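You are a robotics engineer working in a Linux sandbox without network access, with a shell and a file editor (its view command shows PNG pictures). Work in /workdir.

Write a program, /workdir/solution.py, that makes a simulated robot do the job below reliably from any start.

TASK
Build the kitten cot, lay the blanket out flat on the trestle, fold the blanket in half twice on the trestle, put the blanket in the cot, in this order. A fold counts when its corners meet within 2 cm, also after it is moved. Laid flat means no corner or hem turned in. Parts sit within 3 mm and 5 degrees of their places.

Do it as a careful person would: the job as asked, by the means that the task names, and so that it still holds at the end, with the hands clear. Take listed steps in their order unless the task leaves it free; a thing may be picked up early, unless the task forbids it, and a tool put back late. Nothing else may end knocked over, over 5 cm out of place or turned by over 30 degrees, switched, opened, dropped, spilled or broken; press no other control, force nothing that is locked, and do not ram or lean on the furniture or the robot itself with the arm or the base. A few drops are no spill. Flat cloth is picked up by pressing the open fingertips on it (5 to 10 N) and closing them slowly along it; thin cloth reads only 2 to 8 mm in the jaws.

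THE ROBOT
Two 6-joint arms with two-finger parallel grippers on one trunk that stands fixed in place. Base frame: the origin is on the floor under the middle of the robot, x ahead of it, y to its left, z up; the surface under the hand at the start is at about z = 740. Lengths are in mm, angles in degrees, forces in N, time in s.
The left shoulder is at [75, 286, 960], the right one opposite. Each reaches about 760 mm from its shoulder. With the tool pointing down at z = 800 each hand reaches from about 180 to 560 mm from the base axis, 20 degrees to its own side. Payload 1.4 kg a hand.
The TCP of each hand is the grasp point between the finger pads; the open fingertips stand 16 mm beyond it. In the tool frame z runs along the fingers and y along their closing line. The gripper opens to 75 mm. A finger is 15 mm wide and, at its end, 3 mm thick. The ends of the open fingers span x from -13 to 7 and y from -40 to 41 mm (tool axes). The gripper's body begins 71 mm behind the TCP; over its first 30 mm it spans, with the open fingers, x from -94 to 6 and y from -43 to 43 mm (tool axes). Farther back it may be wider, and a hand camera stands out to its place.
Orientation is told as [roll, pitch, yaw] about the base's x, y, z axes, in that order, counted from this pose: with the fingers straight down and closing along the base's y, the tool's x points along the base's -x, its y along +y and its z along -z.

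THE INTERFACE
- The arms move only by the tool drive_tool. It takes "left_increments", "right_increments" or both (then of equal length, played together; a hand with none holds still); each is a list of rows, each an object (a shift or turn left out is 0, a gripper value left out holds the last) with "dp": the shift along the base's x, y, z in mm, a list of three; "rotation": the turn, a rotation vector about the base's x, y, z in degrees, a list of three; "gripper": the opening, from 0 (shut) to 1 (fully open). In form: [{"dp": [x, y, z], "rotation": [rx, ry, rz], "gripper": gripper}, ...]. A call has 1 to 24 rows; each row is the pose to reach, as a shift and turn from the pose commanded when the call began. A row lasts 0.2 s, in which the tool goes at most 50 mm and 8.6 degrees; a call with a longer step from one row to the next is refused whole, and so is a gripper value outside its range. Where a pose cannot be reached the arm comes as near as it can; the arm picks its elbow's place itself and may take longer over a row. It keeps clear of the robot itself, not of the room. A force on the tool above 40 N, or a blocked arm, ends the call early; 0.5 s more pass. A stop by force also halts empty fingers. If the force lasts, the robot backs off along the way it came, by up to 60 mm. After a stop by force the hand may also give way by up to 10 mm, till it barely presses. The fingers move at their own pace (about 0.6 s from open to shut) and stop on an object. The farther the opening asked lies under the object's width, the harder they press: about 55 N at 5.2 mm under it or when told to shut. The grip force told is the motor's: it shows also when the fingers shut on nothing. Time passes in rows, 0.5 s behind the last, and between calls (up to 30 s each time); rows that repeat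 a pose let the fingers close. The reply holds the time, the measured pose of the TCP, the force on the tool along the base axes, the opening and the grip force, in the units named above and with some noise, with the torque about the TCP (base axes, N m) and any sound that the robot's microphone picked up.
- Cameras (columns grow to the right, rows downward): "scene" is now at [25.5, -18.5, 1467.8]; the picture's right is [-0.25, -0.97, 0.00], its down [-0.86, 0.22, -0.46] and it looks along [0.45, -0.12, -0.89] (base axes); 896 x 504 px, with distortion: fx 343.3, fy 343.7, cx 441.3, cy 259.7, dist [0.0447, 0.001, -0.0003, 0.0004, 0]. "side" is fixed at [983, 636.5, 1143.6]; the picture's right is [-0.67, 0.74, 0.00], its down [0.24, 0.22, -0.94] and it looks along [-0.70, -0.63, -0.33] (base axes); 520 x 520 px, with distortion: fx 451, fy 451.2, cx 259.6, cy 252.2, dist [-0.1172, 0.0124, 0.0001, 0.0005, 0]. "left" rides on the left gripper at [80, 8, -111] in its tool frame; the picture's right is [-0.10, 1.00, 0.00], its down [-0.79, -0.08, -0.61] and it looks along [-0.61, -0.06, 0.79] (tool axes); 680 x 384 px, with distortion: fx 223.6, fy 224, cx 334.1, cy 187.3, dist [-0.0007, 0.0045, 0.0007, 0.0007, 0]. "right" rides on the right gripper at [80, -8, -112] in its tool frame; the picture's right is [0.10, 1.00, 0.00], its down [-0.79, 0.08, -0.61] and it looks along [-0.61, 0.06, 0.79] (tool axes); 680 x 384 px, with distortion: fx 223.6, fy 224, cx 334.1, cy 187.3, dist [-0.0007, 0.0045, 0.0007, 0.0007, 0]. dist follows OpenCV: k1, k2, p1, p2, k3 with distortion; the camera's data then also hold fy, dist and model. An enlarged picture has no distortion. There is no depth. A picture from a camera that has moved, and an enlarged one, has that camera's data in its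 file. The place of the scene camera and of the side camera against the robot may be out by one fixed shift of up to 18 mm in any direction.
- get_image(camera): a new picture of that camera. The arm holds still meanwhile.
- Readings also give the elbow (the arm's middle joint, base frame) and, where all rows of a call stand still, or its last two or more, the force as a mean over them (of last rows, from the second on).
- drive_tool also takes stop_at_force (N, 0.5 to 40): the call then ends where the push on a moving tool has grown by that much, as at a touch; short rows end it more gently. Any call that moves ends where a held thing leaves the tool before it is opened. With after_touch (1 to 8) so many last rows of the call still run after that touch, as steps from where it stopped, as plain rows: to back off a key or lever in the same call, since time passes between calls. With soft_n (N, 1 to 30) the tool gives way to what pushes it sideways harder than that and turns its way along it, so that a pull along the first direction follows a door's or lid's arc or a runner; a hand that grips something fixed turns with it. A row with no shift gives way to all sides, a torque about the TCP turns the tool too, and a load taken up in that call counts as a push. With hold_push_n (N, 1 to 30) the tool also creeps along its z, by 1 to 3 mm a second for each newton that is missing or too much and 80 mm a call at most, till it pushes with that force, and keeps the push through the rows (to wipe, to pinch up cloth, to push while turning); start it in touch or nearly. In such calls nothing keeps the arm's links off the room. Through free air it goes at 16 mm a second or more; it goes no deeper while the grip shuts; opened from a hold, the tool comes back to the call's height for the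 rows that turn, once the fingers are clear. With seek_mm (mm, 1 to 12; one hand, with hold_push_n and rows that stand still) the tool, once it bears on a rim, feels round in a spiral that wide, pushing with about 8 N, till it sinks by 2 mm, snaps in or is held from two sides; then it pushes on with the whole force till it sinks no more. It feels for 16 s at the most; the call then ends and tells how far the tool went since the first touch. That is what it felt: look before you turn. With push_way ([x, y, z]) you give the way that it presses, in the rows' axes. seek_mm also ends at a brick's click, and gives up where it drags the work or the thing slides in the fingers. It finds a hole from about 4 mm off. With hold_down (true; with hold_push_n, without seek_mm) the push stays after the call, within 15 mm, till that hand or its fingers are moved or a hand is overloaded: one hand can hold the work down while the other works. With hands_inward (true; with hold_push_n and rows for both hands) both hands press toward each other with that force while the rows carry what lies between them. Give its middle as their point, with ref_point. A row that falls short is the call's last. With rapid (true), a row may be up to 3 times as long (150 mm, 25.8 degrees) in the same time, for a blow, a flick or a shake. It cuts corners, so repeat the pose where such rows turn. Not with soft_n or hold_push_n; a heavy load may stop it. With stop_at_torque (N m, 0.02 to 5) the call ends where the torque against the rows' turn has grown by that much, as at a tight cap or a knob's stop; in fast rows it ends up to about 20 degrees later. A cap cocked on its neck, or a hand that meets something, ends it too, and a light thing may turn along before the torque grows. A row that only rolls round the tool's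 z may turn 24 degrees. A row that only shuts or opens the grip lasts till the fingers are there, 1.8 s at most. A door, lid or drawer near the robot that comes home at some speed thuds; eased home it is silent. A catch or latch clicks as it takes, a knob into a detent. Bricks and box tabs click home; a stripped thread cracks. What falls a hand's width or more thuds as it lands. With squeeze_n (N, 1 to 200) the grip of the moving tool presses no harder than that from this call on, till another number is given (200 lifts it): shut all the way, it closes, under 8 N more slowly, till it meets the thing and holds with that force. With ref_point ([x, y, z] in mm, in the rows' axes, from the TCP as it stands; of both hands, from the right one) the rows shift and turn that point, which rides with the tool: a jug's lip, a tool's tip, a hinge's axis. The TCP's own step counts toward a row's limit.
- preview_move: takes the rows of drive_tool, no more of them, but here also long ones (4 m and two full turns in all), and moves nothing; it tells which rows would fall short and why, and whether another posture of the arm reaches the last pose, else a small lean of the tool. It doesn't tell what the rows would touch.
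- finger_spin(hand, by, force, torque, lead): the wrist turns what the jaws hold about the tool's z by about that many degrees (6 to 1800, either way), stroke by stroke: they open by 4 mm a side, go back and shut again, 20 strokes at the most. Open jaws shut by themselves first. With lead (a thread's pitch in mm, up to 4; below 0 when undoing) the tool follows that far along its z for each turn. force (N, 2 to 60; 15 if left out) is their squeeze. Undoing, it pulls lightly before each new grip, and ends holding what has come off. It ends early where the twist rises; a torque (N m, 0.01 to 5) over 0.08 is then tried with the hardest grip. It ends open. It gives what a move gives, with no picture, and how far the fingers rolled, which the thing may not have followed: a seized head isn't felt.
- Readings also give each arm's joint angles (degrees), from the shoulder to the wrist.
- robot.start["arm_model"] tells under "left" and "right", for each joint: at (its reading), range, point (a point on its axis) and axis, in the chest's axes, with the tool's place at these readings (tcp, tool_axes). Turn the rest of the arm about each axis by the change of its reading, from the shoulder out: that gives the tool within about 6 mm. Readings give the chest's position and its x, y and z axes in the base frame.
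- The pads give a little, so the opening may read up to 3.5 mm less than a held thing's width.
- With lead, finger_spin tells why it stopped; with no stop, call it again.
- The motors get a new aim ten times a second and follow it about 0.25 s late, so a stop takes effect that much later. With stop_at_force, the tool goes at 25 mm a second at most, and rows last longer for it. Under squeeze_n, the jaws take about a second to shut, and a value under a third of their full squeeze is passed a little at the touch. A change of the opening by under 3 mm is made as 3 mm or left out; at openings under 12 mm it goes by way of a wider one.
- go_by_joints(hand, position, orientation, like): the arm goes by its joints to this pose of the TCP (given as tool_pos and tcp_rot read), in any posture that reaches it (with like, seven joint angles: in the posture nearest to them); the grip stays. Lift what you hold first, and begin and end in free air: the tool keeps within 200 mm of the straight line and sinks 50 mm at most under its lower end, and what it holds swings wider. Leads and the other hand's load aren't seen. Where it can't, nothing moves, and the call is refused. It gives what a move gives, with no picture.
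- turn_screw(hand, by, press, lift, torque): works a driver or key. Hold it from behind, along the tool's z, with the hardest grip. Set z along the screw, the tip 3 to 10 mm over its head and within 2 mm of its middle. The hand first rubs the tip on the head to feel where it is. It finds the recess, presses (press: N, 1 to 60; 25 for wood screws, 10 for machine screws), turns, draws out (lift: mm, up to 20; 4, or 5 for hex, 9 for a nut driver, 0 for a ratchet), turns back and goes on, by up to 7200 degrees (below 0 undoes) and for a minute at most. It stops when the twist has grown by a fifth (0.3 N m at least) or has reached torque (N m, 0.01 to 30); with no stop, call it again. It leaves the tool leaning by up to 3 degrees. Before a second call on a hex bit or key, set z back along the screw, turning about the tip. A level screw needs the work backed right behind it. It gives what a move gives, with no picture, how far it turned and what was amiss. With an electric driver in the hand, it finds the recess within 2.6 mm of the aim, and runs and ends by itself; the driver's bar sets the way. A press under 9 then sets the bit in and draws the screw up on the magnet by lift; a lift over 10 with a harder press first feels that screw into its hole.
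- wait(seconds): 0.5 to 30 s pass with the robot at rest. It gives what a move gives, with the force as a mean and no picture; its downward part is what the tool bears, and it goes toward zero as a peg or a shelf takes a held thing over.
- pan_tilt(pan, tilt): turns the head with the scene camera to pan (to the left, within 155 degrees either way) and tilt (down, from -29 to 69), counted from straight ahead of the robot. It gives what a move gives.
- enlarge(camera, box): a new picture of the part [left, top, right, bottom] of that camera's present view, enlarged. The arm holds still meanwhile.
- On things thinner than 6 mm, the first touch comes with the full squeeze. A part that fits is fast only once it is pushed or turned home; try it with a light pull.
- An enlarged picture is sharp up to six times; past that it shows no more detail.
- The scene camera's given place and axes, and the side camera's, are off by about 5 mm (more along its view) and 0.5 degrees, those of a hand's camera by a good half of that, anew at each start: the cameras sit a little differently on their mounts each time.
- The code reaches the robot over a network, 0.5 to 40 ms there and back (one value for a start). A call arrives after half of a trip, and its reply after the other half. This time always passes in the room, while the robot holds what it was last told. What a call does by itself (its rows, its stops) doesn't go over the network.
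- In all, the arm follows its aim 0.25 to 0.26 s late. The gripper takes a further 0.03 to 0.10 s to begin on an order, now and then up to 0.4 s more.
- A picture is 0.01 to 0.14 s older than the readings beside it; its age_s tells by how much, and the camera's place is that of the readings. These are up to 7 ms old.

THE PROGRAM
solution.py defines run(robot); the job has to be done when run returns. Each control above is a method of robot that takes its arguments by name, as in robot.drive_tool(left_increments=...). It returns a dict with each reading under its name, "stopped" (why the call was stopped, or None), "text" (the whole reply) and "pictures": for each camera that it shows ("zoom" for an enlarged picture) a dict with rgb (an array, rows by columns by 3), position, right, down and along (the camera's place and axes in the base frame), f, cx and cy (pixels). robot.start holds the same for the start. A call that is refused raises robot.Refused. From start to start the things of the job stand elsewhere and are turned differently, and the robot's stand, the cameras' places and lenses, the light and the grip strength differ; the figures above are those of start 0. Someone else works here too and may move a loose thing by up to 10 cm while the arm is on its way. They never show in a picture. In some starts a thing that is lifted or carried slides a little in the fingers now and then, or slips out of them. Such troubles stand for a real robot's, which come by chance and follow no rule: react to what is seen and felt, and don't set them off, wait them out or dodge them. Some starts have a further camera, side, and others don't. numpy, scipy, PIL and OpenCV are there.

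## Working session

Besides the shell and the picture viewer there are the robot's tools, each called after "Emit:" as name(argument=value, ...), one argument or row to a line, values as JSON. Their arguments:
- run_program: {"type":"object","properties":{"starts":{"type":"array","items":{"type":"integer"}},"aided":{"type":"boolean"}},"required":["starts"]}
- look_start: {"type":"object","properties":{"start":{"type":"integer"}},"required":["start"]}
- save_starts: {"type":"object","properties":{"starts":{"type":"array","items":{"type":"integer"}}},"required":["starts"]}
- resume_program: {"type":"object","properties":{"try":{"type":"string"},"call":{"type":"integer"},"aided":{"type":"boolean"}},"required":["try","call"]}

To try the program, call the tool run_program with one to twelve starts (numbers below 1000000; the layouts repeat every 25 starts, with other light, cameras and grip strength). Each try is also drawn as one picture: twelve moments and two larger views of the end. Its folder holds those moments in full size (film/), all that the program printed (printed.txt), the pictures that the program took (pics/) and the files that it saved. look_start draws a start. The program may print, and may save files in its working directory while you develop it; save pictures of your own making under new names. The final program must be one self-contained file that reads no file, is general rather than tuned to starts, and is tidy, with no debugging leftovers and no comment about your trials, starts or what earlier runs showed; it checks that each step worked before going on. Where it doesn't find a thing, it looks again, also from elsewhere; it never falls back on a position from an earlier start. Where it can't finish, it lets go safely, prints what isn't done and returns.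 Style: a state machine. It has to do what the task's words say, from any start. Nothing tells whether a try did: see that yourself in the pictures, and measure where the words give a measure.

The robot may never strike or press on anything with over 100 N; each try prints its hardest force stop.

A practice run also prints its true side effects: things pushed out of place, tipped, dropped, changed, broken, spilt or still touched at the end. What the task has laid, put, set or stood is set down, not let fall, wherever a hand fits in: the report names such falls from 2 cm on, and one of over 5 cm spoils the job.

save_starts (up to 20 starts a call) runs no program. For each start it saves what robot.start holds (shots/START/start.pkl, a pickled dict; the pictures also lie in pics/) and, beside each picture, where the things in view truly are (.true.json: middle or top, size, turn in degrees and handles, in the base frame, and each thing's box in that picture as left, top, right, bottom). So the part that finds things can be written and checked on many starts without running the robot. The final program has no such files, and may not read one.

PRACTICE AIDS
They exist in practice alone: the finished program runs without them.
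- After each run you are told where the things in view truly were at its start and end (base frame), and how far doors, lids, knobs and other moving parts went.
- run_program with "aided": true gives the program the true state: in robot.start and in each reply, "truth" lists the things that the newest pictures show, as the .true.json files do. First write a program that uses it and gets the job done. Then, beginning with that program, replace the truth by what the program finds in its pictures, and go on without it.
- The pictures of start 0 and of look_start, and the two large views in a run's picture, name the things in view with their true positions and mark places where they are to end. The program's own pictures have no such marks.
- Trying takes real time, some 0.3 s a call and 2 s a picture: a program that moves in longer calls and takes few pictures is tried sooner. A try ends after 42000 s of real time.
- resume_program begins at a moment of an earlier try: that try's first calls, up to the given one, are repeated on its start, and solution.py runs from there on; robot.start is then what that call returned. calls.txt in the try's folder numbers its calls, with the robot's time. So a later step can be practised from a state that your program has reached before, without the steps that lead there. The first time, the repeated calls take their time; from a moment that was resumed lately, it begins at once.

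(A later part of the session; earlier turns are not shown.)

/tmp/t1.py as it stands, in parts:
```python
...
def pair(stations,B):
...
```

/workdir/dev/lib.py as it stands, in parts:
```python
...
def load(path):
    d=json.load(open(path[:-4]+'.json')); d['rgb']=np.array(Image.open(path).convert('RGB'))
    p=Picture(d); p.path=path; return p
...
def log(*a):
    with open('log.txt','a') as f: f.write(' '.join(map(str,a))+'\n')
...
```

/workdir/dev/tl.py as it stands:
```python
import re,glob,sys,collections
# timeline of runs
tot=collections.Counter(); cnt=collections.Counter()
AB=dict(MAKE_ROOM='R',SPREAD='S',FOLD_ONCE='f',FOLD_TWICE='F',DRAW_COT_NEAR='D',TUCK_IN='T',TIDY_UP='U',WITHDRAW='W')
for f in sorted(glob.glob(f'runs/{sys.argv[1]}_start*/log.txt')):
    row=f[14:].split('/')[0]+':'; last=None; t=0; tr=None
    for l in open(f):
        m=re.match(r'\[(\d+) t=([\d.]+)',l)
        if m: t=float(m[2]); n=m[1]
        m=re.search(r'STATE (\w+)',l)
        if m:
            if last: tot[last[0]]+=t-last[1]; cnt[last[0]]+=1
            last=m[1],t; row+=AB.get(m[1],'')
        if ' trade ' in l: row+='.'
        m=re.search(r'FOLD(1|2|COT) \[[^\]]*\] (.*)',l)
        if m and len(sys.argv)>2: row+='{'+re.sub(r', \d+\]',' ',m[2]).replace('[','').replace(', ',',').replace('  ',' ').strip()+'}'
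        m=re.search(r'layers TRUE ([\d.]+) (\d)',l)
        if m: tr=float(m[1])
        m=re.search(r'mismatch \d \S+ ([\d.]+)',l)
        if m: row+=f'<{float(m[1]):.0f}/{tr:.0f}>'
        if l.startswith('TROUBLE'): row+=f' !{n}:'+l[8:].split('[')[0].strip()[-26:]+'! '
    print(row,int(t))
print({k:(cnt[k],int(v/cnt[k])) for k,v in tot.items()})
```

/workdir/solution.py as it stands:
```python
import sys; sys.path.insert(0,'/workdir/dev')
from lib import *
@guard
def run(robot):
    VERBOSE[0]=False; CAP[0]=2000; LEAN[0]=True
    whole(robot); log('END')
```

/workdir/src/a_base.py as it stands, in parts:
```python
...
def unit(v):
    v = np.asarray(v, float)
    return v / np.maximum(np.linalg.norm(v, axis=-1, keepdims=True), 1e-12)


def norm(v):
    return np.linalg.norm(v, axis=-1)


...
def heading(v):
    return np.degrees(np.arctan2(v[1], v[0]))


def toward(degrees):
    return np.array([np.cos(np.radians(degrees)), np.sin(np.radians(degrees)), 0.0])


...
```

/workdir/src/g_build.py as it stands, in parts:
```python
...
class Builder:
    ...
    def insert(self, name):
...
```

Emit:
run_program(
  starts=[323,324,317,307,313,318,310,300,301,302,305,311],
  aided=true,
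)

```text
start 323: the program ran to its end; ended at 2120 s after 977 calls; force stops 0; side effects: none; picture: runs/131_start323/film.png
truly, at the start (base frame, mm): headboard middle [428.0, 280.0, 820.0], turned 13.0 degrees; footboard middle [440.0, 231.0, 781.0], turned 13.0 degrees; blanket middle [448.0, -188.0, 764.0], its own corners [[390.0, -128.0, 745.0], [510.0, -71.0, 749.0], [404.0, -243.0, 792.0], [285.0, -266.0, 746.0]], 23% lying open; trestle top [530.0, -150.0, 740.0], turned -90.0 degrees; cot top [385.0, -570.0, 768.0], turned -90.0 degrees; board rack middle [434.0, 256.0, 753.0], turned 13.0 degrees; kitten cot middle [385.0, -570.0, 782.0], turned -90.0 degrees; cot leaflet middle [660.0, -123.0, 873.0], turned -97.0 degrees
truly, at the end (base frame, mm): headboard middle [562.0, -584.0, 843.0], turned -94.0 degrees; footboard middle [219.0, -563.0, 803.0], turned -93.0 degrees; blanket middle [390.0, -579.0, 780.0], its own corners [[481.0, -707.0, 780.0], [482.0, -690.0, 796.0], [491.0, -693.0, 771.0], [488.0, -701.0, 780.0]], 25% lying open; trestle top [530.0, -150.0, 740.0], turned -90.0 degrees; cot top [390.0, -573.0, 768.0], turned -93.0 degrees

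start 324: the program ran to its end; ended at 995 s after 484 calls; force stops 0; side effects: none; picture: runs/131_start324/film.png
truly, at the start (base frame, mm): headboard middle [373.0, 252.0, 820.0], turned -11.0 degrees; footboard middle [363.0, 203.0, 781.0], turned -11.0 degrees; blanket middle [362.0, -143.0, 764.0], its own corners [[302.0, -91.0, 744.0], [434.0, -32.0, 754.0], [351.0, -159.0, 811.0], [207.0, -238.0, 743.0]], 22% lying open; trestle top [530.0, -100.0, 740.0], turned -90.0 degrees; cot top [385.0, -520.0, 768.0], turned -90.0 degrees; board rack middle [368.0, 227.0, 753.0], turned -11.0 degrees; kitten cot middle [385.0, -520.0, 782.0], turned -90.0 degrees
truly, at the end (base frame, mm): headboard middle [558.0, -517.0, 843.0], turned -91.0 degrees; footboard middle [215.0, -511.0, 803.0], turned -91.0 degrees; blanket middle [391.0, -524.0, 780.0], its own corners [[475.0, -636.0, 800.0], [475.0, -648.0, 796.0], [478.0, -643.0, 781.0], [486.0, -639.0, 771.0]], 25% lying open; trestle top [530.0, -100.0, 740.0], turned -90.0 degrees; cot top [387.0, -514.0, 768.0], turned -91.0 degrees

start 317: the program ran to its end; ended at 1986 s after 932 calls; force stops 0; side effects: none; picture: runs/131_start317/film.png
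truly, at the start (base frame, mm): headboard middle [430.0, 384.0, 820.0], turned 30.0 degrees; footboard middle [455.0, 341.0, 781.0], turned 30.0 degrees; blanket middle [491.0, 43.0, 765.0], its own corners [[442.0, 108.0, 746.0], [574.0, 143.0, 754.0], [469.0, 25.0, 795.0], [330.0, -32.0, 743.0]], 21% lying open; cot top [435.0, -370.0, 768.0], turned -90.0 degrees; board rack middle [443.0, 362.0, 753.0], turned 30.0 degrees; kitten cot middle [435.0, -370.0, 782.0], turned -90.0 degrees
truly, at the end (base frame, mm): headboard middle [599.0, -372.0, 843.0], turned -91.0 degrees; footboard middle [255.0, -368.0, 803.0], turned -91.0 degrees; blanket middle [429.0, -379.0, 781.0], its own corners [[522.0, -494.0, 789.0], [517.0, -503.0, 786.0], [516.0, -496.0, 779.0], [517.0, -487.0, 771.0]], 25% lying open; trestle top [580.0, 50.0, 740.0], turned -90.0 degrees; cot top [427.0, -371.0, 768.0], turned -91.0 degrees

start 307: the program ran to its end; ended at 2190 s after 1004 calls; force stops 0; side effects: none; picture: runs/131_start307/film.png
truly, at the start (base frame, mm): headboard middle [397.0, 224.0, 820.0], turned -14.0 degrees; footboard middle [384.0, 175.0, 781.0], turned -14.0 degrees; blanket middle [460.0, -151.0, 763.0], its own corners [[419.0, -65.0, 760.0], [515.0, -27.0, 756.0], [447.0, -177.0, 804.0], [308.0, -254.0, 743.0]], 24% lying open; trestle top [580.0, -150.0, 740.0], turned -90.0 degrees; cot top [435.0, -570.0, 768.0], turned -90.0 degrees; board rack middle [391.0, 199.0, 753.0], turned -14.0 degrees; kitten cot middle [435.0, -570.0, 782.0], turned -90.0 degrees
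truly, at the end (base frame, mm): headboard middle [602.0, -574.0, 843.0], turned -92.0 degrees; footboard middle [258.0, -563.0, 803.0], turned -92.0 degrees; blanket middle [443.0, -569.0, 780.0], its own corners [[541.0, -700.0, 771.0], [533.0, -692.0, 788.0], [531.0, -678.0, 771.0], [535.0, -684.0, 776.0]], 26% lying open; trestle top [580.0, -150.0, 740.0], turned -90.0 degrees; cot top [431.0, -569.0, 768.0], turned -92.0 degrees

start 313: the program ran to its end; ended at 2226 s after 1054 calls; force stops 0; side effects: none; picture: runs/131_start313/film.png
truly, at the start (base frame, mm): headboard middle [379.0, 435.0, 820.0], turned 20.0 degrees; footboard middle [396.0, 388.0, 781.0], turned 20.0 degrees; blanket middle [426.0, 14.0, 764.0], its own corners [[366.0, 67.0, 743.0], [499.0, 126.0, 754.0], [414.0, -8.0, 799.0], [269.0, -83.0, 743.0]], 23% lying open; trestle top [580.0, 50.0, 740.0], turned -90.0 degrees; cot top [435.0, -370.0, 768.0], turned -90.0 degrees; board rack middle [387.0, 411.0, 753.0], turned 20.0 degrees; kitten cot middle [435.0, -370.0, 782.0], turned -90.0 degrees
truly, at the end (base frame, mm): headboard middle [619.0, -469.0, 843.0], turned -91.0 degrees; footboard middle [274.0, -463.0, 803.0], turned -91.0 degrees; blanket middle [450.0, -480.0, 780.0], its own corners [[545.0, -597.0, 779.0], [555.0, -579.0, 798.0], [567.0, -580.0, 771.0], [548.0, -594.0, 774.0]], 26% lying open; trestle top [580.0, 50.0, 740.0], turned -90.0 degrees; cot top [446.0, -467.0, 768.0], turned -91.0 degrees; kitten cot middle [446.0, -467.0, 782.0], turned -91.0 degrees; cot leaflet middle [794.0, 19.0, 873.0], turned -87.0 degrees; board rack middle [388.0, 410.0, 753.0], turned 20.0 degrees

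start 318: the program ran to its end; ended at 1321 s after 639 calls; force stops 0; side effects: none; picture: runs/131_start318/film.png
truly, at the start (base frame, mm): headboard middle [534.0, 410.0, 820.0], turned -5.0 degrees; footboard middle [529.0, 360.0, 781.0], turned -5.0 degrees; blanket middle [435.0, -99.0, 764.0], its own corners [[366.0, -48.0, 747.0], [493.0, 24.0, 754.0], [411.0, -156.0, 803.0], [278.0, -197.0, 743.0]], 23% lying open; trestle top [580.0, -50.0, 740.0], turned -90.0 degrees; cot top [435.0, -470.0, 768.0], turned -90.0 degrees; board rack middle [532.0, 385.0, 753.0], turned -5.0 degrees; kitten cot middle [435.0, -470.0, 782.0], turned -90.0 degrees
truly, at the end (base frame, mm): headboard middle [608.0, -460.0, 843.0], turned -91.0 degrees; footboard middle [264.0, -451.0, 803.0], turned -92.0 degrees; blanket middle [447.0, -462.0, 781.0], its own corners [[528.0, -583.0, 775.0], [524.0, -578.0, 771.0], [537.0, -580.0, 797.0], [535.0, -591.0, 789.0]], 25% lying open; trestle top [580.0, -50.0, 740.0], turned -90.0 degrees; cot top [436.0, -456.0, 768.0], turned -91.0 degrees

start 310: the program ran to its end; ended at 2105 s after 974 calls; force stops 0; side effects: none; picture: runs/131_start310/film.png
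truly, at the start (base frame, mm): headboard middle [463.0, 463.0, 820.0], turned -6.0 degrees; footboard middle [457.0, 413.0, 781.0], turned -6.0 degrees; blanket middle [383.0, -77.0, 764.0], its own corners [[328.0, -23.0, 744.0], [468.0, 27.0, 755.0], [359.0, -96.0, 789.0], [228.0, -168.0, 743.0]], 23% lying open; trestle top [530.0, 0.0, 740.0], turned -90.0 degrees; cot top [385.0, -420.0, 768.0], turned -90.0 degrees; board rack middle [460.0, 438.0, 753.0], turned -6.0 degrees; kitten cot middle [385.0, -420.0, 782.0], turned -90.0 degrees
truly, at the end (base frame, mm): headboard middle [562.0, -428.0, 843.0], turned -93.0 degrees; footboard middle [218.0, -411.0, 803.0], turned -93.0 degrees; blanket middle [392.0, -431.0, 780.0], its own corners [[484.0, -556.0, 782.0], [479.0, -544.0, 794.0], [473.0, -549.0, 771.0], [475.0, -557.0, 779.0]], 26% lying open; trestle top [530.0, 0.0, 740.0], turned -90.0 degrees; cot top [390.0, -420.0, 768.0], turned -93.0 degrees

start 300: the program ran to its end; ended at 1708 s after 782 calls; force stops 0; side effects: none; picture: runs/131_start300/film.png
truly, at the start (base frame, mm): headboard middle [354.0, 291.0, 820.0], turned 15.0 degrees; footboard middle [367.0, 243.0, 781.0], turned 15.0 degrees; blanket middle [349.0, -56.0, 763.0], its own corners [[323.0, 18.0, 747.0], [434.0, 46.0, 752.0], [327.0, -59.0, 794.0], [191.0, -143.0, 743.0]], 22% lying open; trestle top [530.0, 0.0, 740.0], turned -90.0 degrees; cot top [385.0, -420.0, 768.0], turned -90.0 degrees; board rack middle [361.0, 267.0, 753.0], turned 15.0 degrees; kitten cot middle [385.0, -420.0, 782.0], turned -90.0 degrees
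truly, at the end (base frame, mm): headboard middle [565.0, -403.0, 843.0], turned -86.0 degrees; footboard middle [221.0, -425.0, 803.0], turned -86.0 degrees; blanket middle [412.0, -424.0, 781.0], its own corners [[504.0, -540.0, 772.0], [517.0, -523.0, 771.0], [507.0, -532.0, 802.0], [509.0, -537.0, 796.0]], 25% lying open; trestle top [530.0, 0.0, 740.0], turned -90.0 degrees; cot top [393.0, -415.0, 768.0], turned -86.0 degrees

start 301: the program ran to its end; ended at 966 s after 478 calls; force stops 0; side effects: none; picture: runs/131_start301/film.png
truly, at the start (base frame, mm): headboard middle [470.0, 336.0, 820.0], turned 25.0 degrees; footboard middle [492.0, 290.0, 781.0], turned 25.0 degrees; blanket middle [458.0, -65.0, 763.0], its own corners [[430.0, 16.0, 743.0], [577.0, 16.0, 752.0], [407.0, -172.0, 749.0], [282.0, -104.0, 743.0]], 25% lying open; trestle top [580.0, -50.0, 740.0], turned -90.0 degrees; cot top [435.0, -470.0, 768.0], turned -90.0 degrees; board rack middle [481.0, 313.0, 753.0], turned 25.0 degrees; kitten cot middle [435.0, -470.0, 782.0], turned -90.0 degrees
truly, at the end (base frame, mm): headboard middle [603.0, -450.0, 843.0], turned -88.0 degrees; footboard middle [259.0, -460.0, 803.0], turned -89.0 degrees; blanket middle [436.0, -461.0, 780.0], its own corners [[542.0, -568.0, 787.0], [534.0, -582.0, 775.0], [539.0, -571.0, 773.0], [529.0, -566.0, 771.0]], 26% lying open; trestle top [580.0, -50.0, 740.0], turned -90.0 degrees; cot top [431.0, -456.0, 768.0], turned -88.0 degrees

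start 302: the program ran to its end; ended at 2114 s after 914 calls; force stops 0; side effects: none; picture: runs/131_start302/film.png
truly, at the start (base frame, mm): headboard middle [417.0, 280.0, 820.0], turned 17.0 degrees; footboard middle [431.0, 232.0, 781.0], turned 17.0 degrees; blanket middle [506.0, -104.0, 765.0], its own corners [[486.0, -22.0, 744.0], [596.0, -6.0, 753.0], [450.0, -110.0, 793.0], [344.0, -177.0, 743.0]], 21% lying open; trestle top [630.0, -100.0, 740.0], turned -90.0 degrees; cot top [485.0, -520.0, 768.0], turned -90.0 degrees; board rack middle [424.0, 256.0, 753.0], turned 17.0 degrees; kitten cot middle [485.0, -520.0, 782.0], turned -90.0 degrees
truly, at the end (base frame, mm): headboard middle [646.0, -526.0, 843.0], turned -78.0 degrees; footboard middle [309.0, -598.0, 803.0], turned -78.0 degrees; blanket middle [448.0, -43.0, 745.0], its own corners [[644.0, -238.0, 748.0], [325.0, -279.0, 761.0], [252.0, 203.0, 753.0], [576.0, 200.0, 743.0]], 83% lying open; trestle top [630.0, -100.0, 740.0], turned -90.0 degrees; cot top [477.0, -562.0, 768.0], turned -78.0 degrees; kitten cot middle [477.0, -562.0, 782.0], turned -78.0 degrees; board rack middle [419.0, 423.0, 753.0], turned 17.0 degrees

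start 305: the program ran to its end; ended at 2008 s after 916 calls; force stops 0; side effects: none; picture: runs/131_start305/film.png
truly, at the start (base frame, mm): headboard middle [437.0, 333.0, 820.0], turned 25.0 degrees; footboard middle [459.0, 287.0, 781.0], turned 25.0 degrees; blanket middle [459.0, 56.0, 764.0], its own corners [[414.0, 122.0, 743.0], [558.0, 147.0, 755.0], [442.0, 23.0, 809.0], [294.0, -7.0, 743.0]], 24% lying open; trestle top [580.0, 50.0, 740.0], turned -90.0 degrees; cot top [435.0, -370.0, 768.0], turned -90.0 degrees; board rack middle [448.0, 310.0, 753.0], turned 25.0 degrees; kitten cot middle [435.0, -370.0, 782.0], turned -90.0 degrees
truly, at the end (base frame, mm): headboard middle [799.0, -456.0, 843.0], turned -89.0 degrees; footboard middle [455.0, -463.0, 803.0], turned -89.0 degrees; blanket middle [472.0, 15.0, 743.0], its own corners [[669.0, 269.0, 743.0], [281.0, 271.0, 761.0], [276.0, -231.0, 743.0], [665.0, -248.0, 743.0]], 100% lying open; trestle top [580.0, 50.0, 740.0], turned -90.0 degrees; cot top [627.0, -460.0, 768.0], turned -89.0 degrees; board rack middle [447.0, 440.0, 753.0], turned 26.0 degrees; kitten cot middle [627.0, -460.0, 782.0], turned -89.0 degrees

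start 311: the program ran to its end; ended at 2248 s after 1040 calls; force stops 0; side effects: none; picture: runs/131_start311/film.png
truly, at the start (base frame, mm): headboard middle [535.0, 256.0, 820.0], turned 7.0 degrees; footboard middle [541.0, 207.0, 781.0], turned 7.0 degrees; blanket middle [450.0, -88.0, 767.0], its own corners [[430.0, -6.0, 743.0], [568.0, -9.0, 749.0], [424.0, -54.0, 805.0], [267.0, -115.0, 743.0]], 20% lying open; trestle top [630.0, -100.0, 740.0], turned -90.0 degrees; cot top [485.0, -520.0, 768.0], turned -90.0 degrees; board rack middle [538.0, 232.0, 753.0], turned 7.0 degrees; kitten cot middle [485.0, -520.0, 782.0], turned -90.0 degrees
truly, at the end (base frame, mm): headboard middle [640.0, -513.0, 843.0], turned -90.0 degrees; footboard middle [296.0, -512.0, 803.0], turned -90.0 degrees; blanket middle [368.0, -6.0, 748.0], its own corners [[532.0, -54.0, 743.0], [286.0, -290.0, 743.0], [577.0, 102.0, 743.0], [209.0, 201.0, 739.0]], 50% lying open; trestle top [630.0, -100.0, 740.0], turned -90.0 degrees; cot top [468.0, -514.0, 768.0], turned -90.0 degrees; kitten cot middle [468.0, -514.0, 782.0], turned -90.0 degrees; board rack middle [542.0, 411.0, 753.0], turned 6.0 degrees; cot leaflet middle [847.0, -54.0, 873.0], turned -76.0 degrees
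```

```bash
cd /workdir; python3 dev/tl.py 131 | cut -c1-900; df -h /workdir | tail -1
```

```text
300:RS.....SSSSf<10/11><3/7>F<24/22>S.....Sf<16/16><4/6>F<26/24>SSf<15/16><1/10>F<17/14><28/0>DDT<17/21><3/0>UW 1706
301:RS...SfS.f<16/17><1/4>F<6/9><21/0>DDT<17/17><2/0>UW 964
302:RS.Sf<15/13><1/11>F<25/23>S......S...f<11/12><1/3>F<24/23>S.f<20/20>S......SSf<14/14><2/6>F<44/38>S...... 2113
305:RS.Sf<22/21>S.f<21/20>S.f<23/23>S.f<14/15><1/30>F<25/29>S.f<13/14><6/4>F<23/22>S....f<9/9>S.f<29/29>S.f<39/36>S.S 2007
307:RS.f<21/20>S.f<17/19><1/10>F<23/25>S..Sf<8/9>S.f<20/21>S.f<17/12><3/4>F<22/22>SSf<15/14><1/7>F<25/25>S.f<18/21><2/8>F<29/31>S !812:he blanket is within reach! S.f<12/12><5/4>F<19/24><33/0>DDT<12/24><23/0>UW 2188
310:RS. !244:se is now the measured one! S.SSSf<20/21>S..f<23/24>S.f<19/21><1/32>F<21/33>S.Sf<20/18>S.f<18/20><1/12>F<10/12><19/0>DDT<24/25>RS..f<18/20><3/4>F<15/17><33/0>DDT<14/13><22/0>UUW 2102
311:RS.Sf<13/13><3/8>F<21/21>S...f<11/11><1/10>F<31/26>S.Sf<13/11><1/3>F<30/28>S....f<13/11><4/4>F<18/18><35/0>DDT<20/18>RS.SSf<20/20>S !904:se is now the measured one! S....... !1036:e of the blanket was found!  2239
313:RS.f<18/18><1/6>F<7/7><21/0>DDT<20/20>RS.Sf<14/14><11/11>F<5/11><22/0>DDT<22/25>RS....... !701:e of the blanket was found! S.Sf<14/14><1/10>F<22/23>S..SSSf<16/16><1/3>F<19/15><20/0>DDTR 2225
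317:RS...S !289:he blanket is out of reach! Sf<14/13><3/8>F<33/35>Sf<14/16><7/9>F<30/27>S. !476:got no hold of the blanket! S !500:got no hold of the blanket! S.f<16/16><9/7>F<41/33>S....... !725:e of the blanket was found! S.Sf<17/18><10/13>F<9/16><21/0>DDT<10/16><3/0>UUW 1984
318: !82: hand missed the headboard! RSS.f<22/23>S.f<17/17><0/6>F<21/22>S...Sf<18/18><1/6>F<9/11><26/0>DDT<12/17><3/0>UW 1320
323:RS.Sf<18/18><1/5>F<25/21>S..f<18/18><12/9>F<19/18><16/0>DDT<38/40>RS.SSf<16/17><4/8>F<23/24>S.f<10/11><2/5>F<24/25>SSf<24/23>S.f<15/16><4/5>F<17/16><32/0>DDT<18/18><13/0>UUUUW 2117
324:RS.f<22/19>S.SSSf<10/11><2/9>F<19/18><24/0>DDT<16/17><4/0>UUW 993
{'FETCH_BOARD': (24, 33), 'PASS_BOARD': (50, 12), 'INSERT_BOARD': (24, 45), 'CHECK_BOARD': (24, 3), 'MAKE_ROOM': (17, 29), 'INSPECT': (245, 2), 'SPREAD': (104, 107), 'FOLD_ONCE': (55, 32), 'CHECK_HALF': (54, 4), 'FOLD_TWICE': (37, 47), 'CHECK_QUARTER': (37, 5), 'DRAW_COT_NEAR': (28, 19), 'TUCK_IN': (14, 59), 'CHECK_BED': (14, 3), 'TIDY_UP': (14, 36)}
/dev/vda        252G   24G   59G  29% /
```

```bash
cd /workdir && for s in 300 307 310 313 323 311; do echo == $s; grep -E "^FOLD(1|2|COT)|mismatch" runs/131_start$s/log.txt | awk '/^FOLD1/{buf=$0; next} /^FOLD2/{buf=buf"\n"$0; next} /^FOLDCOT/{print buf; print; buf=""; next}' | grep -v '^$' | cut -c1-100; done; cat dev/qq.py
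```

```text
== 300
FOLD1 [199 529 196 512] A [15, 3, 9] B [10, 3, 7]
FOLD2 [202 266 209 255] [5, 4, 8] [-4, 5, 24] [0, -8, 25] max 13
FOLDCOT [209 284 201 263] [17, -12, 36] [14, -8, 57] [9, -11, 63] max 20
FOLDCOT [207 288 201 267] [16, -14, 32] [14, -9, 56] [9, -10, 62] max 21
== 307
FOLD1 [181 527 199 522] A [12, 0, 9] B [-2, 3, 16]
FOLD2 [196 270 213 251] [-1, 7, 10] [14, 19, 7] [9, -1, 27] max 23
FOLDCOT [218 279 215 290] [5, 4, 36] [22, 8, 31] [14, 1, 49] max 23
FOLDCOT [216 272 215 302] [6, 4, 36] [22, 10, 31] [14, 2, 48] max 24
== 310
FOLD1 [202 530 195 513] A [20, 2, 9] B [12, -1, 7]
FOLD2 [206 272 211 250] [11, -1, 8] [11, -4, 23] [7, -9, 29] max 11
FOLDCOT [206 283 214 291] [21, -13, 31] [22, -9, 51] [13, -9, 61] max 24
FOLD1 [197 532 199 518] A [19, -7, 9] B [3, 3, 21]
FOLD2 [204 260 211 256] [1, 3, 15] [-8, 15, 18] [-7, 1, 27] max 17
FOLDCOT [214 270 217 287] [8, 3, 41] [6, 12, 44] [-5, 6, 54] max 13
FOLDCOT [215 269 218 295] [8, 3, 39] [6, 11, 42] [-5, 6, 54] max 13
== 313
FOLD1 [195 520 198 521] A [17, -6, 11] B [6, -1, 13]
FOLD2 [222 253 211 260] [3, -3, 13] [3, -1, 19] [-2, 2, 23] max 7
FOLDCOT [203 276 226 276] [8, -16, 37] [7, -18, 43] [-8, -5, 45] max 19
FOLD1 [195 512 199 524] A [8, -12, 10] B [0, -11, 12]
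FOLD2 [212 255 225 257] [-1, -9, 11] [-5, -1, 15] [-5, 1, 21] max 10
FOLDCOT [212 256 225 265] [7, -24, 39] [9, -22, 46] [-4, -8, 47] max 25
FOLD1 [188 524 199 519] A [14, -6, 14] B [2, 2, 9]
FOLD2 [206 266 203 252] [1, 0, 9] [-3, 2, 15] [-13, -6, 35] max 14
FOLDCOT [210 267 223 273] [12, -20, 34] [15, -24, 40] [-3, -12, 57] max 28
== 323
FOLD1 [199 527 196 518] A [17, 5, 9] B [9, 2, 7]
FOLD2 [199 274 212 255] [7, 2, 8] [14, -6, 16] [-2, -13, 22] max 18
FOLDCOT [223 267 206 266] [23, -9, 33] [37, -16, 40] [23, -18, 48] max 40
FOLD1 [198 533 199 518] A [14, -7, 10] B [5, -2, 15]
FOLD2 [201 267 207 256] [2, -2, 15] [7, -5, 20] [-8, -7, 29] max 16
FOLDCOT [203 272 216 262] [9, -3, 40] [15, -9, 39] [-3, -9, 56] max 18
FOLDCOT [202 266 214 267] [8, -3, 40] [14, -10, 40] [-3, -9, 56] max 17
== 311
FOLD1 [197 521 200 525] A [8, -8, 9] B [3, -2, 8]
FOLD2 [205 268 213 266] [2, -3, 8] [18, -5, 10] [3, -5, 32] max 18
FOLDCOT [200 286 217 274] [5, -5, 34] [15, -7, 63] [1, 4, 62] max 17
import sys; sys.path.insert(0,'/workdir/dev')
from lib import *
def qs(run):
    for f in sorted(glob.glob(f'/workdir/runs/{run}_start*/q*.pkl')):
        p,W,C=pickle.load(open(f,'rb')); t=np.arange(246)/245
        yield f.split('start')[1][:-4],pic(p),W[0,0]+np.dstack(np.meshgrid(t,t))@[W[0,1]-W[0,0],W[1,0]-W[0,0]],C
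if __name__=='__main__':
  ims=[]
  for n,p,W,C in qs(sys.argv[1]):
    if not eval(sys.argv[2]): continue
    try: K=layer_corners(p,W)
    except Trouble: K=W[0,:1]
    rgb=sample(p.rgb,p.pixels(W)); m=np.median(rgb[20:100,20:100,0]); im=np.ascontiguousarray(np.clip(200*(rgb/m)**float(os.environ.get('G',1)),0,255).astype(np.uint8)); B=np.array([W[0,1]-W[0,0],W[1,0]-W[0,0]])*9
    for q in K: cv2.drawMarker(im,tuple(int(v) for v in B@(q-W[0,0])),(0,255,255),cv2.MARKER_TILTED_CROSS,8,1)
    for q in C: cv2.circle(im,tuple(int(v) for v in B@(p.raised(q[None],W[0,0,2])[0]-W[0,0])),3,(255,255,0),1)
    tr=norm((C[:,None]-C)[...,:2]).max() if len(C) else 0
    ims.append(label(im[26:,26:].copy(),f'{n} {norm(K[:,None]-K).max():.0f}/{tr:.0f}'))
  print(len(ims)); mosaic(ims[:56],8)
```

```bash
cd /workdir && rm -f /tmp/m.png && python3 dev/qq.py 131 "len(C)==4" && cat > dev/st.py <<'EOF'
import sys,glob,re,numpy as np
def cycles(runs):
    for r in runs:
        for f in sorted(glob.glob(f'/workdir/runs/{r}_start*/log.txt')):
            cur=None
            for l in open(f):
                m=re.match(r'FOLD(0|1|2|COT) ',l)
                if not m: continue
                if m[1]=='0':
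                    if cur: yield cur
                    cur={'run':f.split('/')[-2]}; continue
                v=np.array([eval(x) for x in re.findall(r'\[-?\d+, -?\d+, -?\d+\]',l)])
                if cur is not None and np.abs(v[:,:2]).max()<60: cur.setdefault(m[1],v)
            if cur: yield cur
if __name__=='__main__':
    np.set_printoptions(precision=1,suppress=True,linewidth=200)
    C=list(cycles(sys.argv[1:]))
    def show(n,X): X=np.array(X,float); X=X.reshape(len(X),-1); print(n,len(X),'med',np.median(X,0),'mean',X.mean(0),'sd',X.std(0))
    show('A,B',[c['1'][:,:2] for c in C if '1' in c])
    show('A,B|pass',[c['1'][:,:2] for c in C if '1' in c and '2' in c])
    show('F2 c0,c3,c2',[c['2'][:,:2] for c in C if '2' in c])
    show('slip c3-c2',[(c['2'][1]-c['2'][2]-c['1'][0]*(-1,1,1))[:2] for c in C if '2' in c and '1' in c])
    show('transfer',[(c['COT']-c['2'])[:,:2] for c in C if 'COT' in c and '2' in c])
EOF
python3 dev/st.py 131; python3 dev/st.py 126 128
```

```text
50
A,B 54 med [14.5 -5.5  5.   2.5] mean [15.3 -4.3  5.9  3.6] sd [5.4 5.7 4.1 7.9]
A,B|pass 37 med [13. -6.  5.  3.] mean [13.4 -4.7  4.8  3.5] sd [3.6 5.1 3.8 7.5]
F2 c0,c3,c2 37 med [ 3.  3. 11.  2. -2. -4.] mean [ 3.2  3.5 11.5  2.9 -2.9 -4. ] sd [3.  7.6 9.6 8.9 7.9 7.7]
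slip c3-c2 37 med [29. 11.] mean [27.7 11.7] sd [8.  6.2]
transfer 14 med [ 6.5 -7.   8.5 -7.5  3.5 -1. ] mean [ 6.6 -7.3  9.5 -8.7  4.4  0.1] sd [4.5 8.3 7.2 8.7 7.1 7.9]
A,B 38 med [14.  -3.5  6.5  3.5] mean [16.2 -2.6  6.7  3.3] sd [5.1 7.7 3.9 6.1]
A,B|pass 19 med [14. -3.  6.  2.] mean [16.4 -1.7  6.5  2.7] sd [4.2 6.6 4.1 7.3]
F2 c0,c3,c2 19 med [ 5.  2.  7.  7. -5. -3.] mean [ 5.8  3.8  6.8  6.6 -4.6 -4.1] sd [ 3.7  7.5 10.8  6.8  6.6  7.9]
slip c3-c2 19 med [26. 12.] mean [27.8 12.4] sd [9.3 4.8]
transfer 13 med [  1.  -8.   3. -14.   0.  -3.] mean [  1.2  -8.3   5.2 -14.8   1.8  -4.6] sd [3.  4.8 9.3 7.4 3.5 5.1]
```

View /tmp/m.png

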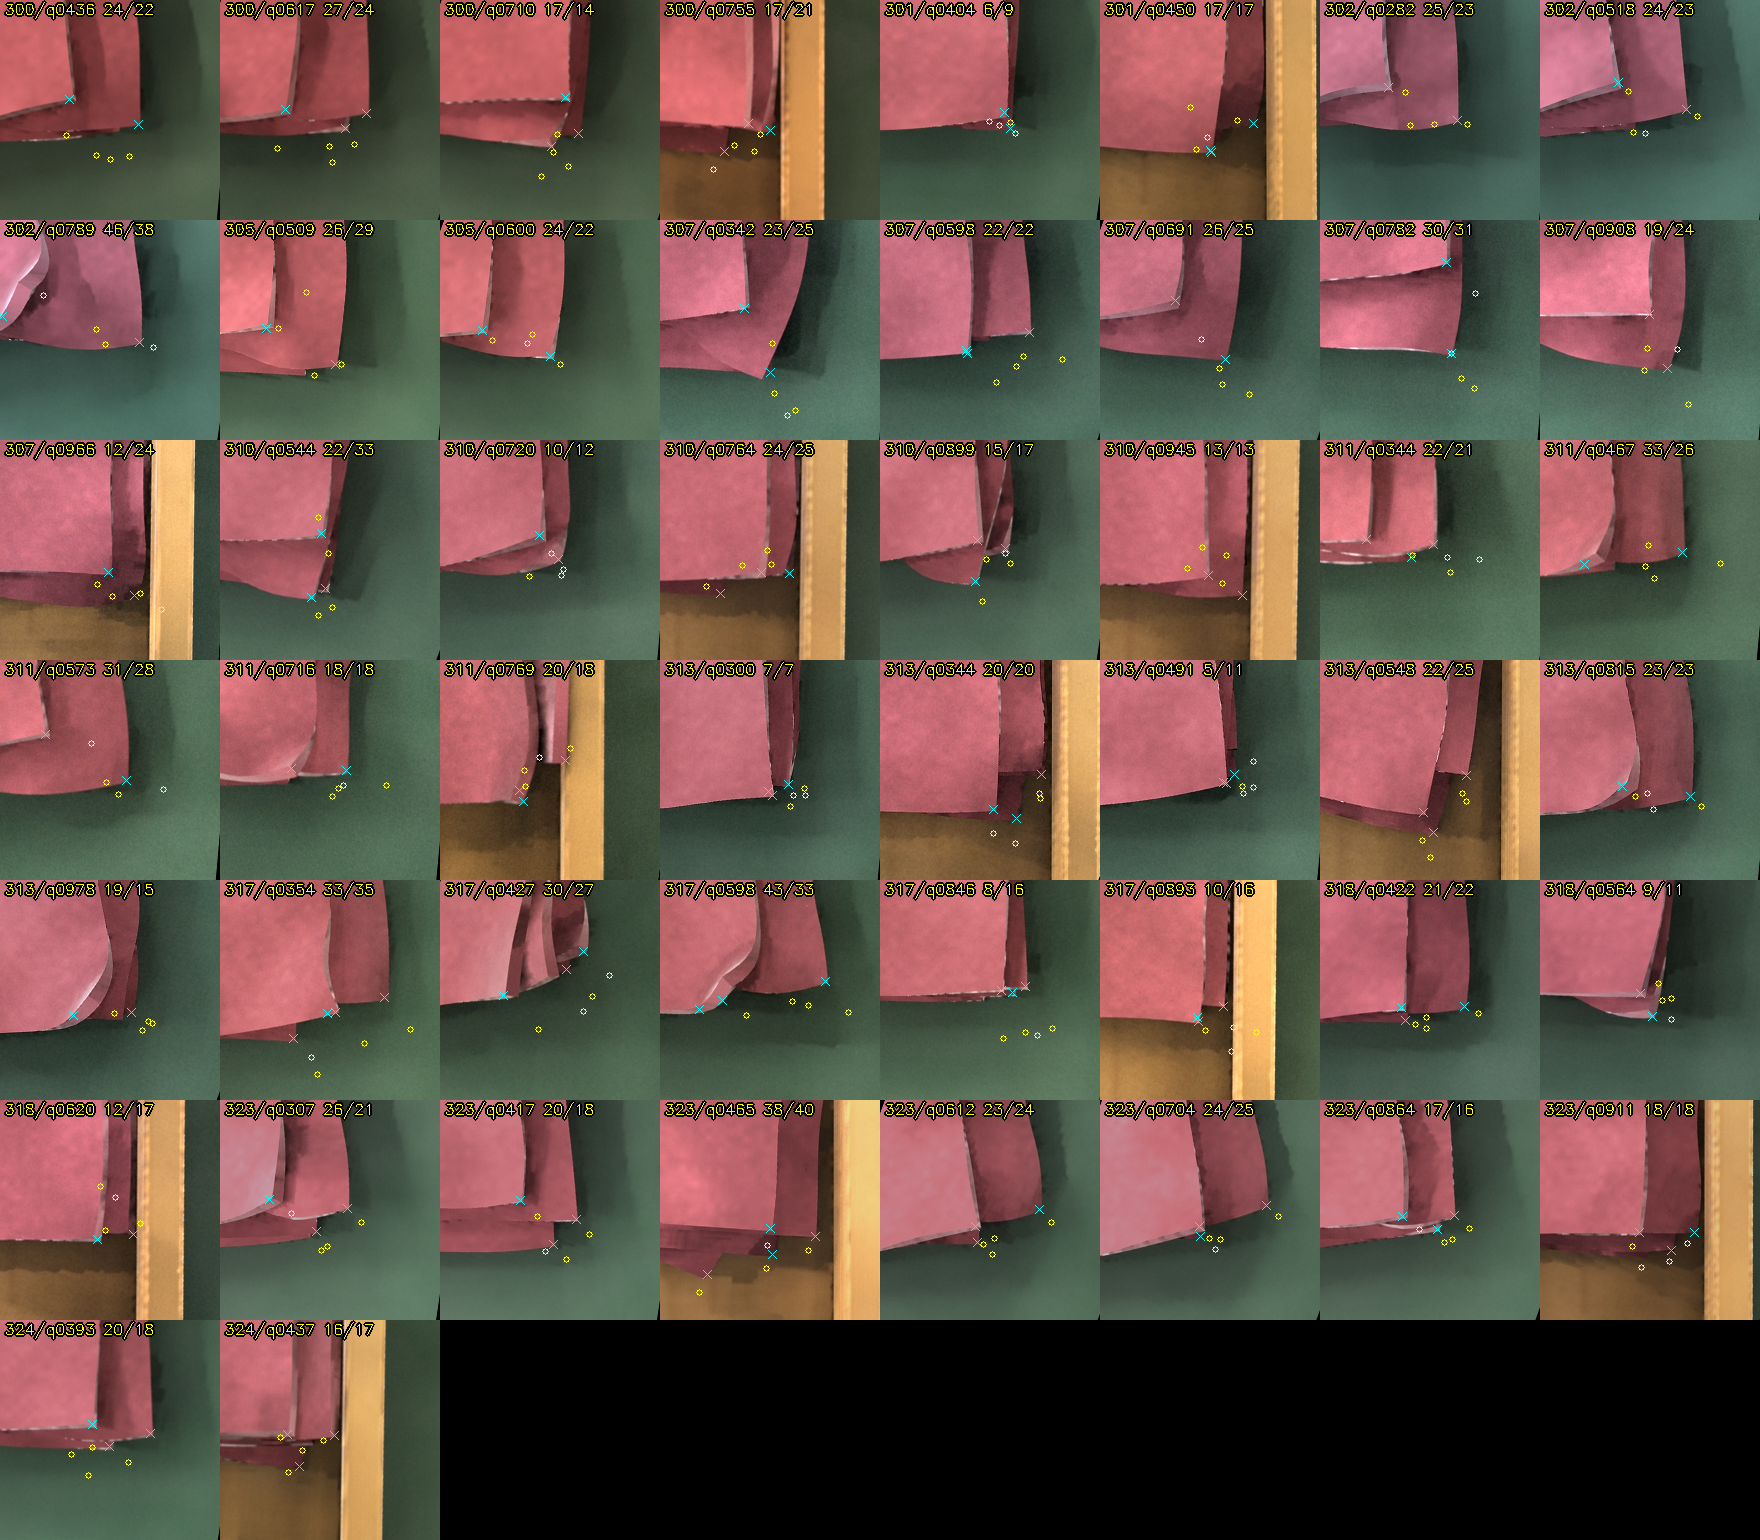

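```bash
cd /workdir && cat > dev/mc.py <<'EOF'
import sys; sys.path.insert(0,'/workdir/dev')
from st import *
np.set_printoptions(precision=2,suppress=True,linewidth=200)
C=list(cycles(['126','128','131'])); rng=np.random.default_rng(0); N=200000
def lin(X,Y,fixed):
    X,Y=np.array(X,float),np.array(Y,float); R=Y-X@fixed; return R.mean(0),np.cov(R.T)
X1=np.array([c['1'][:,:2].ravel() for c in C if '1' in c])
M2=np.zeros((4,6)); M2[2,0]=.8; M2[3,1]=1; M2[0,2]=-.5; M2[0,4]=.5; M2[1,3]=.5; M2[1,5]=-.5; M2[2,2]=M2[2,4]=.25; M2[3,3]=M2[3,5]=.25
m2,S2=lin(*zip(*[(c['1'][:,:2].ravel(),c['2'][:,:2].ravel()) for c in C if '1' in c and '2' in c]),M2)
m3,S3=lin(*zip(*[(c['2'][:,:2].ravel(),c['COT'][:,:2].ravel()) for c in C if 'COT' in c and '2' in c]),np.eye(6))
E1=rng.multivariate_normal(X1.mean(0),np.cov(X1.T),N); E2=rng.multivariate_normal(m2,S2,N); E3=rng.multivariate_normal(m3,S3,N); Z=rng.normal(size=(12,N))
def four(v): return np.concatenate([np.zeros((N,1,2)),v.reshape(N,3,2)],1)
def dist(P): return np.linalg.norm(P[:,:,None]-P[:,None],axis=-1)
def seen(P):
    dom=((P[:,None]-P[:,:,None])>-1).all(-1)&((P[:,None]-P[:,:,None]).sum(-1)>0); vis=~dom.any(2); vis[:,3]=True
    return (dist(P)*(vis[:,None]&vis[:,:,None])).max((1,2)),vis
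def sim(t1=19.5,t2=19.5,t3=19.5,short=9,d1=(0,0,0,0),d2=(0,0),track=None,tn=3.5,tb=None,say=True):
    a=E1+d1; f=a@M2+E2+np.r_[0,0,d2,d2]; g=f+E3; F,G=four(f),four(g)
    A,B=np.linalg.norm(a[:,:2],axis=1),np.linalg.norm(a[:,2:],axis=1); mA=A+1.5*Z[0]; mB=B*(a[:,2:].min(1)<-1)+1.5*Z[1]
    p1=(mA>short)&(mA<t1)&(mB<t1)
    if tb: p1&=np.linalg.norm(a[:,2:]+tn*Z[6:8].T+(3,-4),axis=1)<tb
    s2,v=seen(F); p2=p1&(s2+2*Z[2]<t2)
    if track: p2&=(np.linalg.norm(F+tn*Z[4:6].T[:,None]+(3,-4),axis=-1)*v).max(1)<track
    p3=p2&(seen(G)[0]+1.7*Z[3]<t3)
    worst=np.max([A,B,dist(F).max((1,2)),dist(G).max((1,2))],0); pair=lambda P:dist(P)[:,[0,1,2,3],[1,2,3,0]].max(1); w2=np.max([A,B,pair(F),pair(G)],0)
    T=(190+52*p1.mean()+150*p2.mean())/p3.mean()
    if say: print(f'{t1,t2,t3,short,d1,d2,track,tb}: p1 {p1.mean():.2f} p2 {p2[p1].mean():.2f} p3 {p3[p2].mean():.2f} p {p3.mean():.3f} T {T:.0f} late {np.exp(-9000/T):.3f} | false>20 {(worst[p3]>20).mean():.2f} >22 {(worst[p3]>22).mean():.2f} >25 {(worst[p3]>25).mean():.2f} pairs {(w2[p3]>20).mean():.2f} | by stage',np.array([(x[p3]>20).mean() for x in (A,B,dist(F).max((1,2)),dist(G).max((1,2)))]))
    return T,(worst[p3]>20).mean()
if __name__=='__main__':
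    sim()
    for t in (18.5,17.5,16.5,15): sim(19,t,t)
    sim(18,17.5,17.5)
    for tr in (22,19,16): sim(19,18.5,18.5,track=tr)
    for tb in (18,15): sim(19,18.5,18.5,tb=tb); sim(19,18.5,18.5,tb=tb,track=19)
    for d1 in ((-2,0,-2,0),(-4,0,-4,0),(-2,-3,-2,0),(-2,0,-2,-3),(-2,0,-2,3),(-2,0,-5,0)): sim(19,18.5,18.5,d1=d1)
    for d2 in ((-3,0),(-6,0),(-9,0),(0,-3),(0,3),(3,0)): sim(19,18.5,18.5,d2=d2)
EOF
python3 dev/mc.py
```

```text
(19.5, 19.5, 19.5, 9, (0, 0, 0, 0), (0, 0), None, None): p1 0.59 p2 0.43 p3 0.43 p 0.108 T 2393 late 0.023 | false>20 0.35 >22 0.18 >25 0.08 pairs 0.21 | by stage [0.06 0.   0.11 0.26]
(19, 18.5, 18.5, 9, (0, 0, 0, 0), (0, 0), None, None): p1 0.56 p2 0.37 p3 0.39 p 0.081 T 3100 late 0.055 | false>20 0.30 >22 0.16 >25 0.08 pairs 0.17 | by stage [0.04 0.   0.09 0.23]
(19, 17.5, 17.5, 9, (0, 0, 0, 0), (0, 0), None, None): p1 0.56 p2 0.31 p3 0.37 p 0.064 T 3820 late 0.095 | false>20 0.27 >22 0.15 >25 0.07 pairs 0.15 | by stage [0.04 0.   0.08 0.21]
(19, 16.5, 16.5, 9, (0, 0, 0, 0), (0, 0), None, None): p1 0.56 p2 0.26 p3 0.34 p 0.051 T 4773 late 0.152 | false>20 0.26 >22 0.14 >25 0.07 pairs 0.14 | by stage [0.04 0.   0.07 0.2 ]
(19, 15, 15, 9, (0, 0, 0, 0), (0, 0), None, None): p1 0.56 p2 0.20 p3 0.30 p 0.033 T 7053 late 0.279 | false>20 0.24 >22 0.13 >25 0.06 pairs 0.14 | by stage [0.04 0.   0.06 0.18]
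(18, 17.5, 17.5, 9, (0, 0, 0, 0), (0, 0), None, None): p1 0.48 p2 0.30 p3 0.36 p 0.053 T 4459 late 0.133 | false>20 0.25 >22 0.15 >25 0.07 pairs 0.12 | by stage [0.01 0.   0.07 0.2 ]
(19, 18.5, 18.5, 9, (0, 0, 0, 0), (0, 0), 22, None): p1 0.56 p2 0.32 p3 0.42 p 0.074 T 3338 late 0.067 | false>20 0.26 >22 0.13 >25 0.06 pairs 0.15 | by stage [0.04 0.   0.05 0.2 ]
(19, 18.5, 18.5, 9, (0, 0, 0, 0), (0, 0), 19, None): p1 0.56 p2 0.27 p3 0.43 p 0.065 T 3693 late 0.087 | false>20 0.24 >22 0.12 >25 0.05 pairs 0.14 | by stage [0.04 0.   0.04 0.19]
(19, 18.5, 18.5, 9, (0, 0, 0, 0), (0, 0), 16, None): p1 0.56 p2 0.20 p3 0.46 p 0.052 T 4575 late 0.140 | false>20 0.22 >22 0.10 >25 0.04 pairs 0.13 | by stage [0.04 0.   0.03 0.17]
(19, 18.5, 18.5, 9, (0, 0, 0, 0), (0, 0), None, 18): p1 0.50 p2 0.37 p3 0.40 p 0.074 T 3284 late 0.065 | false>20 0.29 >22 0.15 >25 0.07 pairs 0.15 | by stage [0.04 0.   0.08 0.22]
(19, 18.5, 18.5, 9, (0, 0, 0, 0), (0, 0), 19, 18): p1 0.50 p2 0.28 p3 0.44 p 0.061 T 3877 late 0.098 | false>20 0.23 >22 0.11 >25 0.05 pairs 0.13 | by stage [0.04 0.   0.04 0.18]
(19, 18.5, 18.5, 9, (0, 0, 0, 0), (0, 0), None, 15): p1 0.43 p2 0.37 p3 0.41 p 0.064 T 3669 late 0.086 | false>20 0.28 >22 0.15 >25 0.07 pairs 0.14 | by stage [0.03 0.   0.08 0.21]
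(19, 18.5, 18.5, 9, (0, 0, 0, 0), (0, 0), 19, 15): p1 0.43 p2 0.28 p3 0.45 p 0.054 T 4296 late 0.123 | false>20 0.23 >22 0.10 >25 0.04 pairs 0.13 | by stage [0.03 0.   0.04 0.18]
(19, 18.5, 18.5, 9, (-2, 0, -2, 0), (0, 0), None, None): p1 0.63 p2 0.35 p3 0.40 p 0.087 T 2953 late 0.047 | false>20 0.27 >22 0.15 >25 0.07 pairs 0.15 | by stage [0.03 0.   0.09 0.21]
(19, 18.5, 18.5, 9, (-4, 0, -4, 0), (0, 0), None, None): p1 0.66 p2 0.32 p3 0.39 p 0.083 T 3068 late 0.053 | false>20 0.26 >22 0.14 >25 0.06 pairs 0.14 | by stage [0.02 0.   0.08 0.2 ]
(19, 18.5, 18.5, 9, (-2, -3, -2, 0), (0, 0), None, None): p1 0.60 p2 0.37 p3 0.39 p 0.085 T 2982 late 0.049 | false>20 0.28 >22 0.15 >25 0.07 pairs 0.16 | by stage [0.03 0.   0.08 0.22]
(19, 18.5, 18.5, 9, (-2, 0, -2, -3), (0, 0), None, None): p1 0.63 p2 0.36 p3 0.38 p 0.086 T 2997 late 0.050 | false>20 0.27 >22 0.14 >25 0.07 pairs 0.15 | by stage [0.03 0.   0.08 0.21]
(19, 18.5, 18.5, 9, (-2, 0, -2, 3), (0, 0), None, None): p1 0.63 p2 0.32 p3 0.41 p 0.084 T 3023 late 0.051 | false>20 0.29 >22 0.16 >25 0.07 pairs 0.15 | by stage [0.03 0.01 0.1  0.22]
(19, 18.5, 18.5, 9, (-2, 0, -5, 0), (0, 0), None, None): p1 0.63 p2 0.35 p3 0.41 p 0.091 T 2824 late 0.041 | false>20 0.25 >22 0.13 >25 0.06 pairs 0.14 | by stage [0.03 0.   0.07 0.19]
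(19, 18.5, 18.5, 9, (0, 0, 0, 0), (-3, 0), None, None): p1 0.56 p2 0.34 p3 0.39 p 0.074 T 3352 late 0.068 | false>20 0.27 >22 0.14 >25 0.06 pairs 0.16 | by stage [0.04 0.   0.07 0.21]
(19, 18.5, 18.5, 9, (0, 0, 0, 0), (-6, 0), None, None): p1 0.56 p2 0.29 p3 0.38 p 0.062 T 3927 late 0.101 | false>20 0.26 >22 0.12 >25 0.05 pairs 0.16 | by stage [0.04 0.   0.06 0.2 ]
(19, 18.5, 18.5, 9, (0, 0, 0, 0), (-9, 0), None, None): p1 0.56 p2 0.23 p3 0.37 p 0.048 T 4971 late 0.164 | false>20 0.26 >22 0.12 >25 0.05 pairs 0.16 | by stage [0.04 0.   0.07 0.2 ]
(19, 18.5, 18.5, 9, (0, 0, 0, 0), (0, -3), None, None): p1 0.56 p2 0.32 p3 0.36 p 0.064 T 3822 late 0.095 | false>20 0.27 >22 0.14 >25 0.06 pairs 0.15 | by stage [0.04 0.   0.06 0.22]
(19, 18.5, 18.5, 9, (0, 0, 0, 0), (0, 3), None, None): p1 0.56 p2 0.39 p3 0.43 p 0.093 T 2702 late 0.036 | false>20 0.34 >22 0.20 >25 0.10 pairs 0.19 | by stage [0.04 0.01 0.13 0.26]
(19, 18.5, 18.5, 9, (0, 0, 0, 0), (3, 0), None, None): p1 0.56 p2 0.37 p3 0.40 p 0.083 T 3027 late 0.051 | false>20 0.35 >22 0.21 >25 0.11 pairs 0.18 | by stage [0.04 0.   0.12 0.27]
```

```bash
cd /workdir && cat > dev/tr.py <<'EOF'
import sys; sys.path.insert(0,'/workdir/dev')
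from lib import *
import re
for r in sys.argv[1:]:
    for d in sorted(glob.glob(f'/workdir/runs/{r}_start*')):
        L=open(d+'/log.txt').read().split('\n'); last=None
        cots=[(int(m[1]),[float(x) for x in m[2].split()],float(m[3])) for l in L for m in [re.match(r'\[(\d+) t=.*\] cot \[(.*?)\] (\S+)',l)] if m]
        for f in sorted(glob.glob(d+'/z*.pkl')):
            tag,p,R,C=pickle.load(open(f,'rb')); n=int(f[-8:-4])
            if tag=='2':
                u=unit(R[1]+R[0]-R[2]-R[3]); A=np.array([u,np.cross(EZ,u),EZ]).T; last=((C[[0,3,2]]-C[1])@A)[:,:2]; at=C[1]; hu=heading(u)+90
            if tag=='COT' and last is not None:
                _,pos,yaw=min(cots,key=lambda c:abs(c[0]-n-2)); u=toward(yaw); u=u*-np.sign(u[1]); A=np.array([u,np.cross(EZ,u),EZ]).T
                D=((C[[0,3,2]]-C[1])@A)[:,:2]-last
                print(d.split('/')[-1],n,'delta',D.round().astype(int).tolist(),'c1,c2 in cot',((C[[1,2]]-pos)@A).round().astype(int).tolist(),'cot',np.round(pos[:2]),round(heading(u)+90),'from',at[:2],round(hu)); last=None
EOF
python3 dev/tr.py 126 128 131; grep -h "VARY\|setq" runs/126_start*/solution.py | head -2; diff <(sed -n '/^class Transfer/,/^class Folder/p' runs/126_start*/src.txt | head -75) <(sed -n '/^class Transfer/,/^class Folder/p' src/i_fold.py) | head -20; grep -h "^Q = \|^P = " $(ls runs/126_start*/src.txt | head -1)
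```

```text
75d74
< class Transfer:
P = dict(mu=0.2, scoop=61, rise=15, step=7, floor=10, press=8, tension=12)
Q = dict(deep=43, lead={1: (-13, -11, 0), -1: (7, -13, 0)}, lead2={1: (8, 2, 0), -1: (-6, -15, 0)}, ldepth=55, rslant=20, inset=18, splay=45, nod=30, short=26, drag=20, low=22, aside=3, gap=36, tilt=30, stroke=15)Traceback (most recent call last):
  File "/workdir/dev/tr.py", line 9, in <module>
    tag,p,R,C=pickle.load(open(f,'rb')); n=int(f[-8:-4])
                                           ~~~^^^^^^^^^^
ValueError: invalid literal for int() with base 10: 'z293'
```

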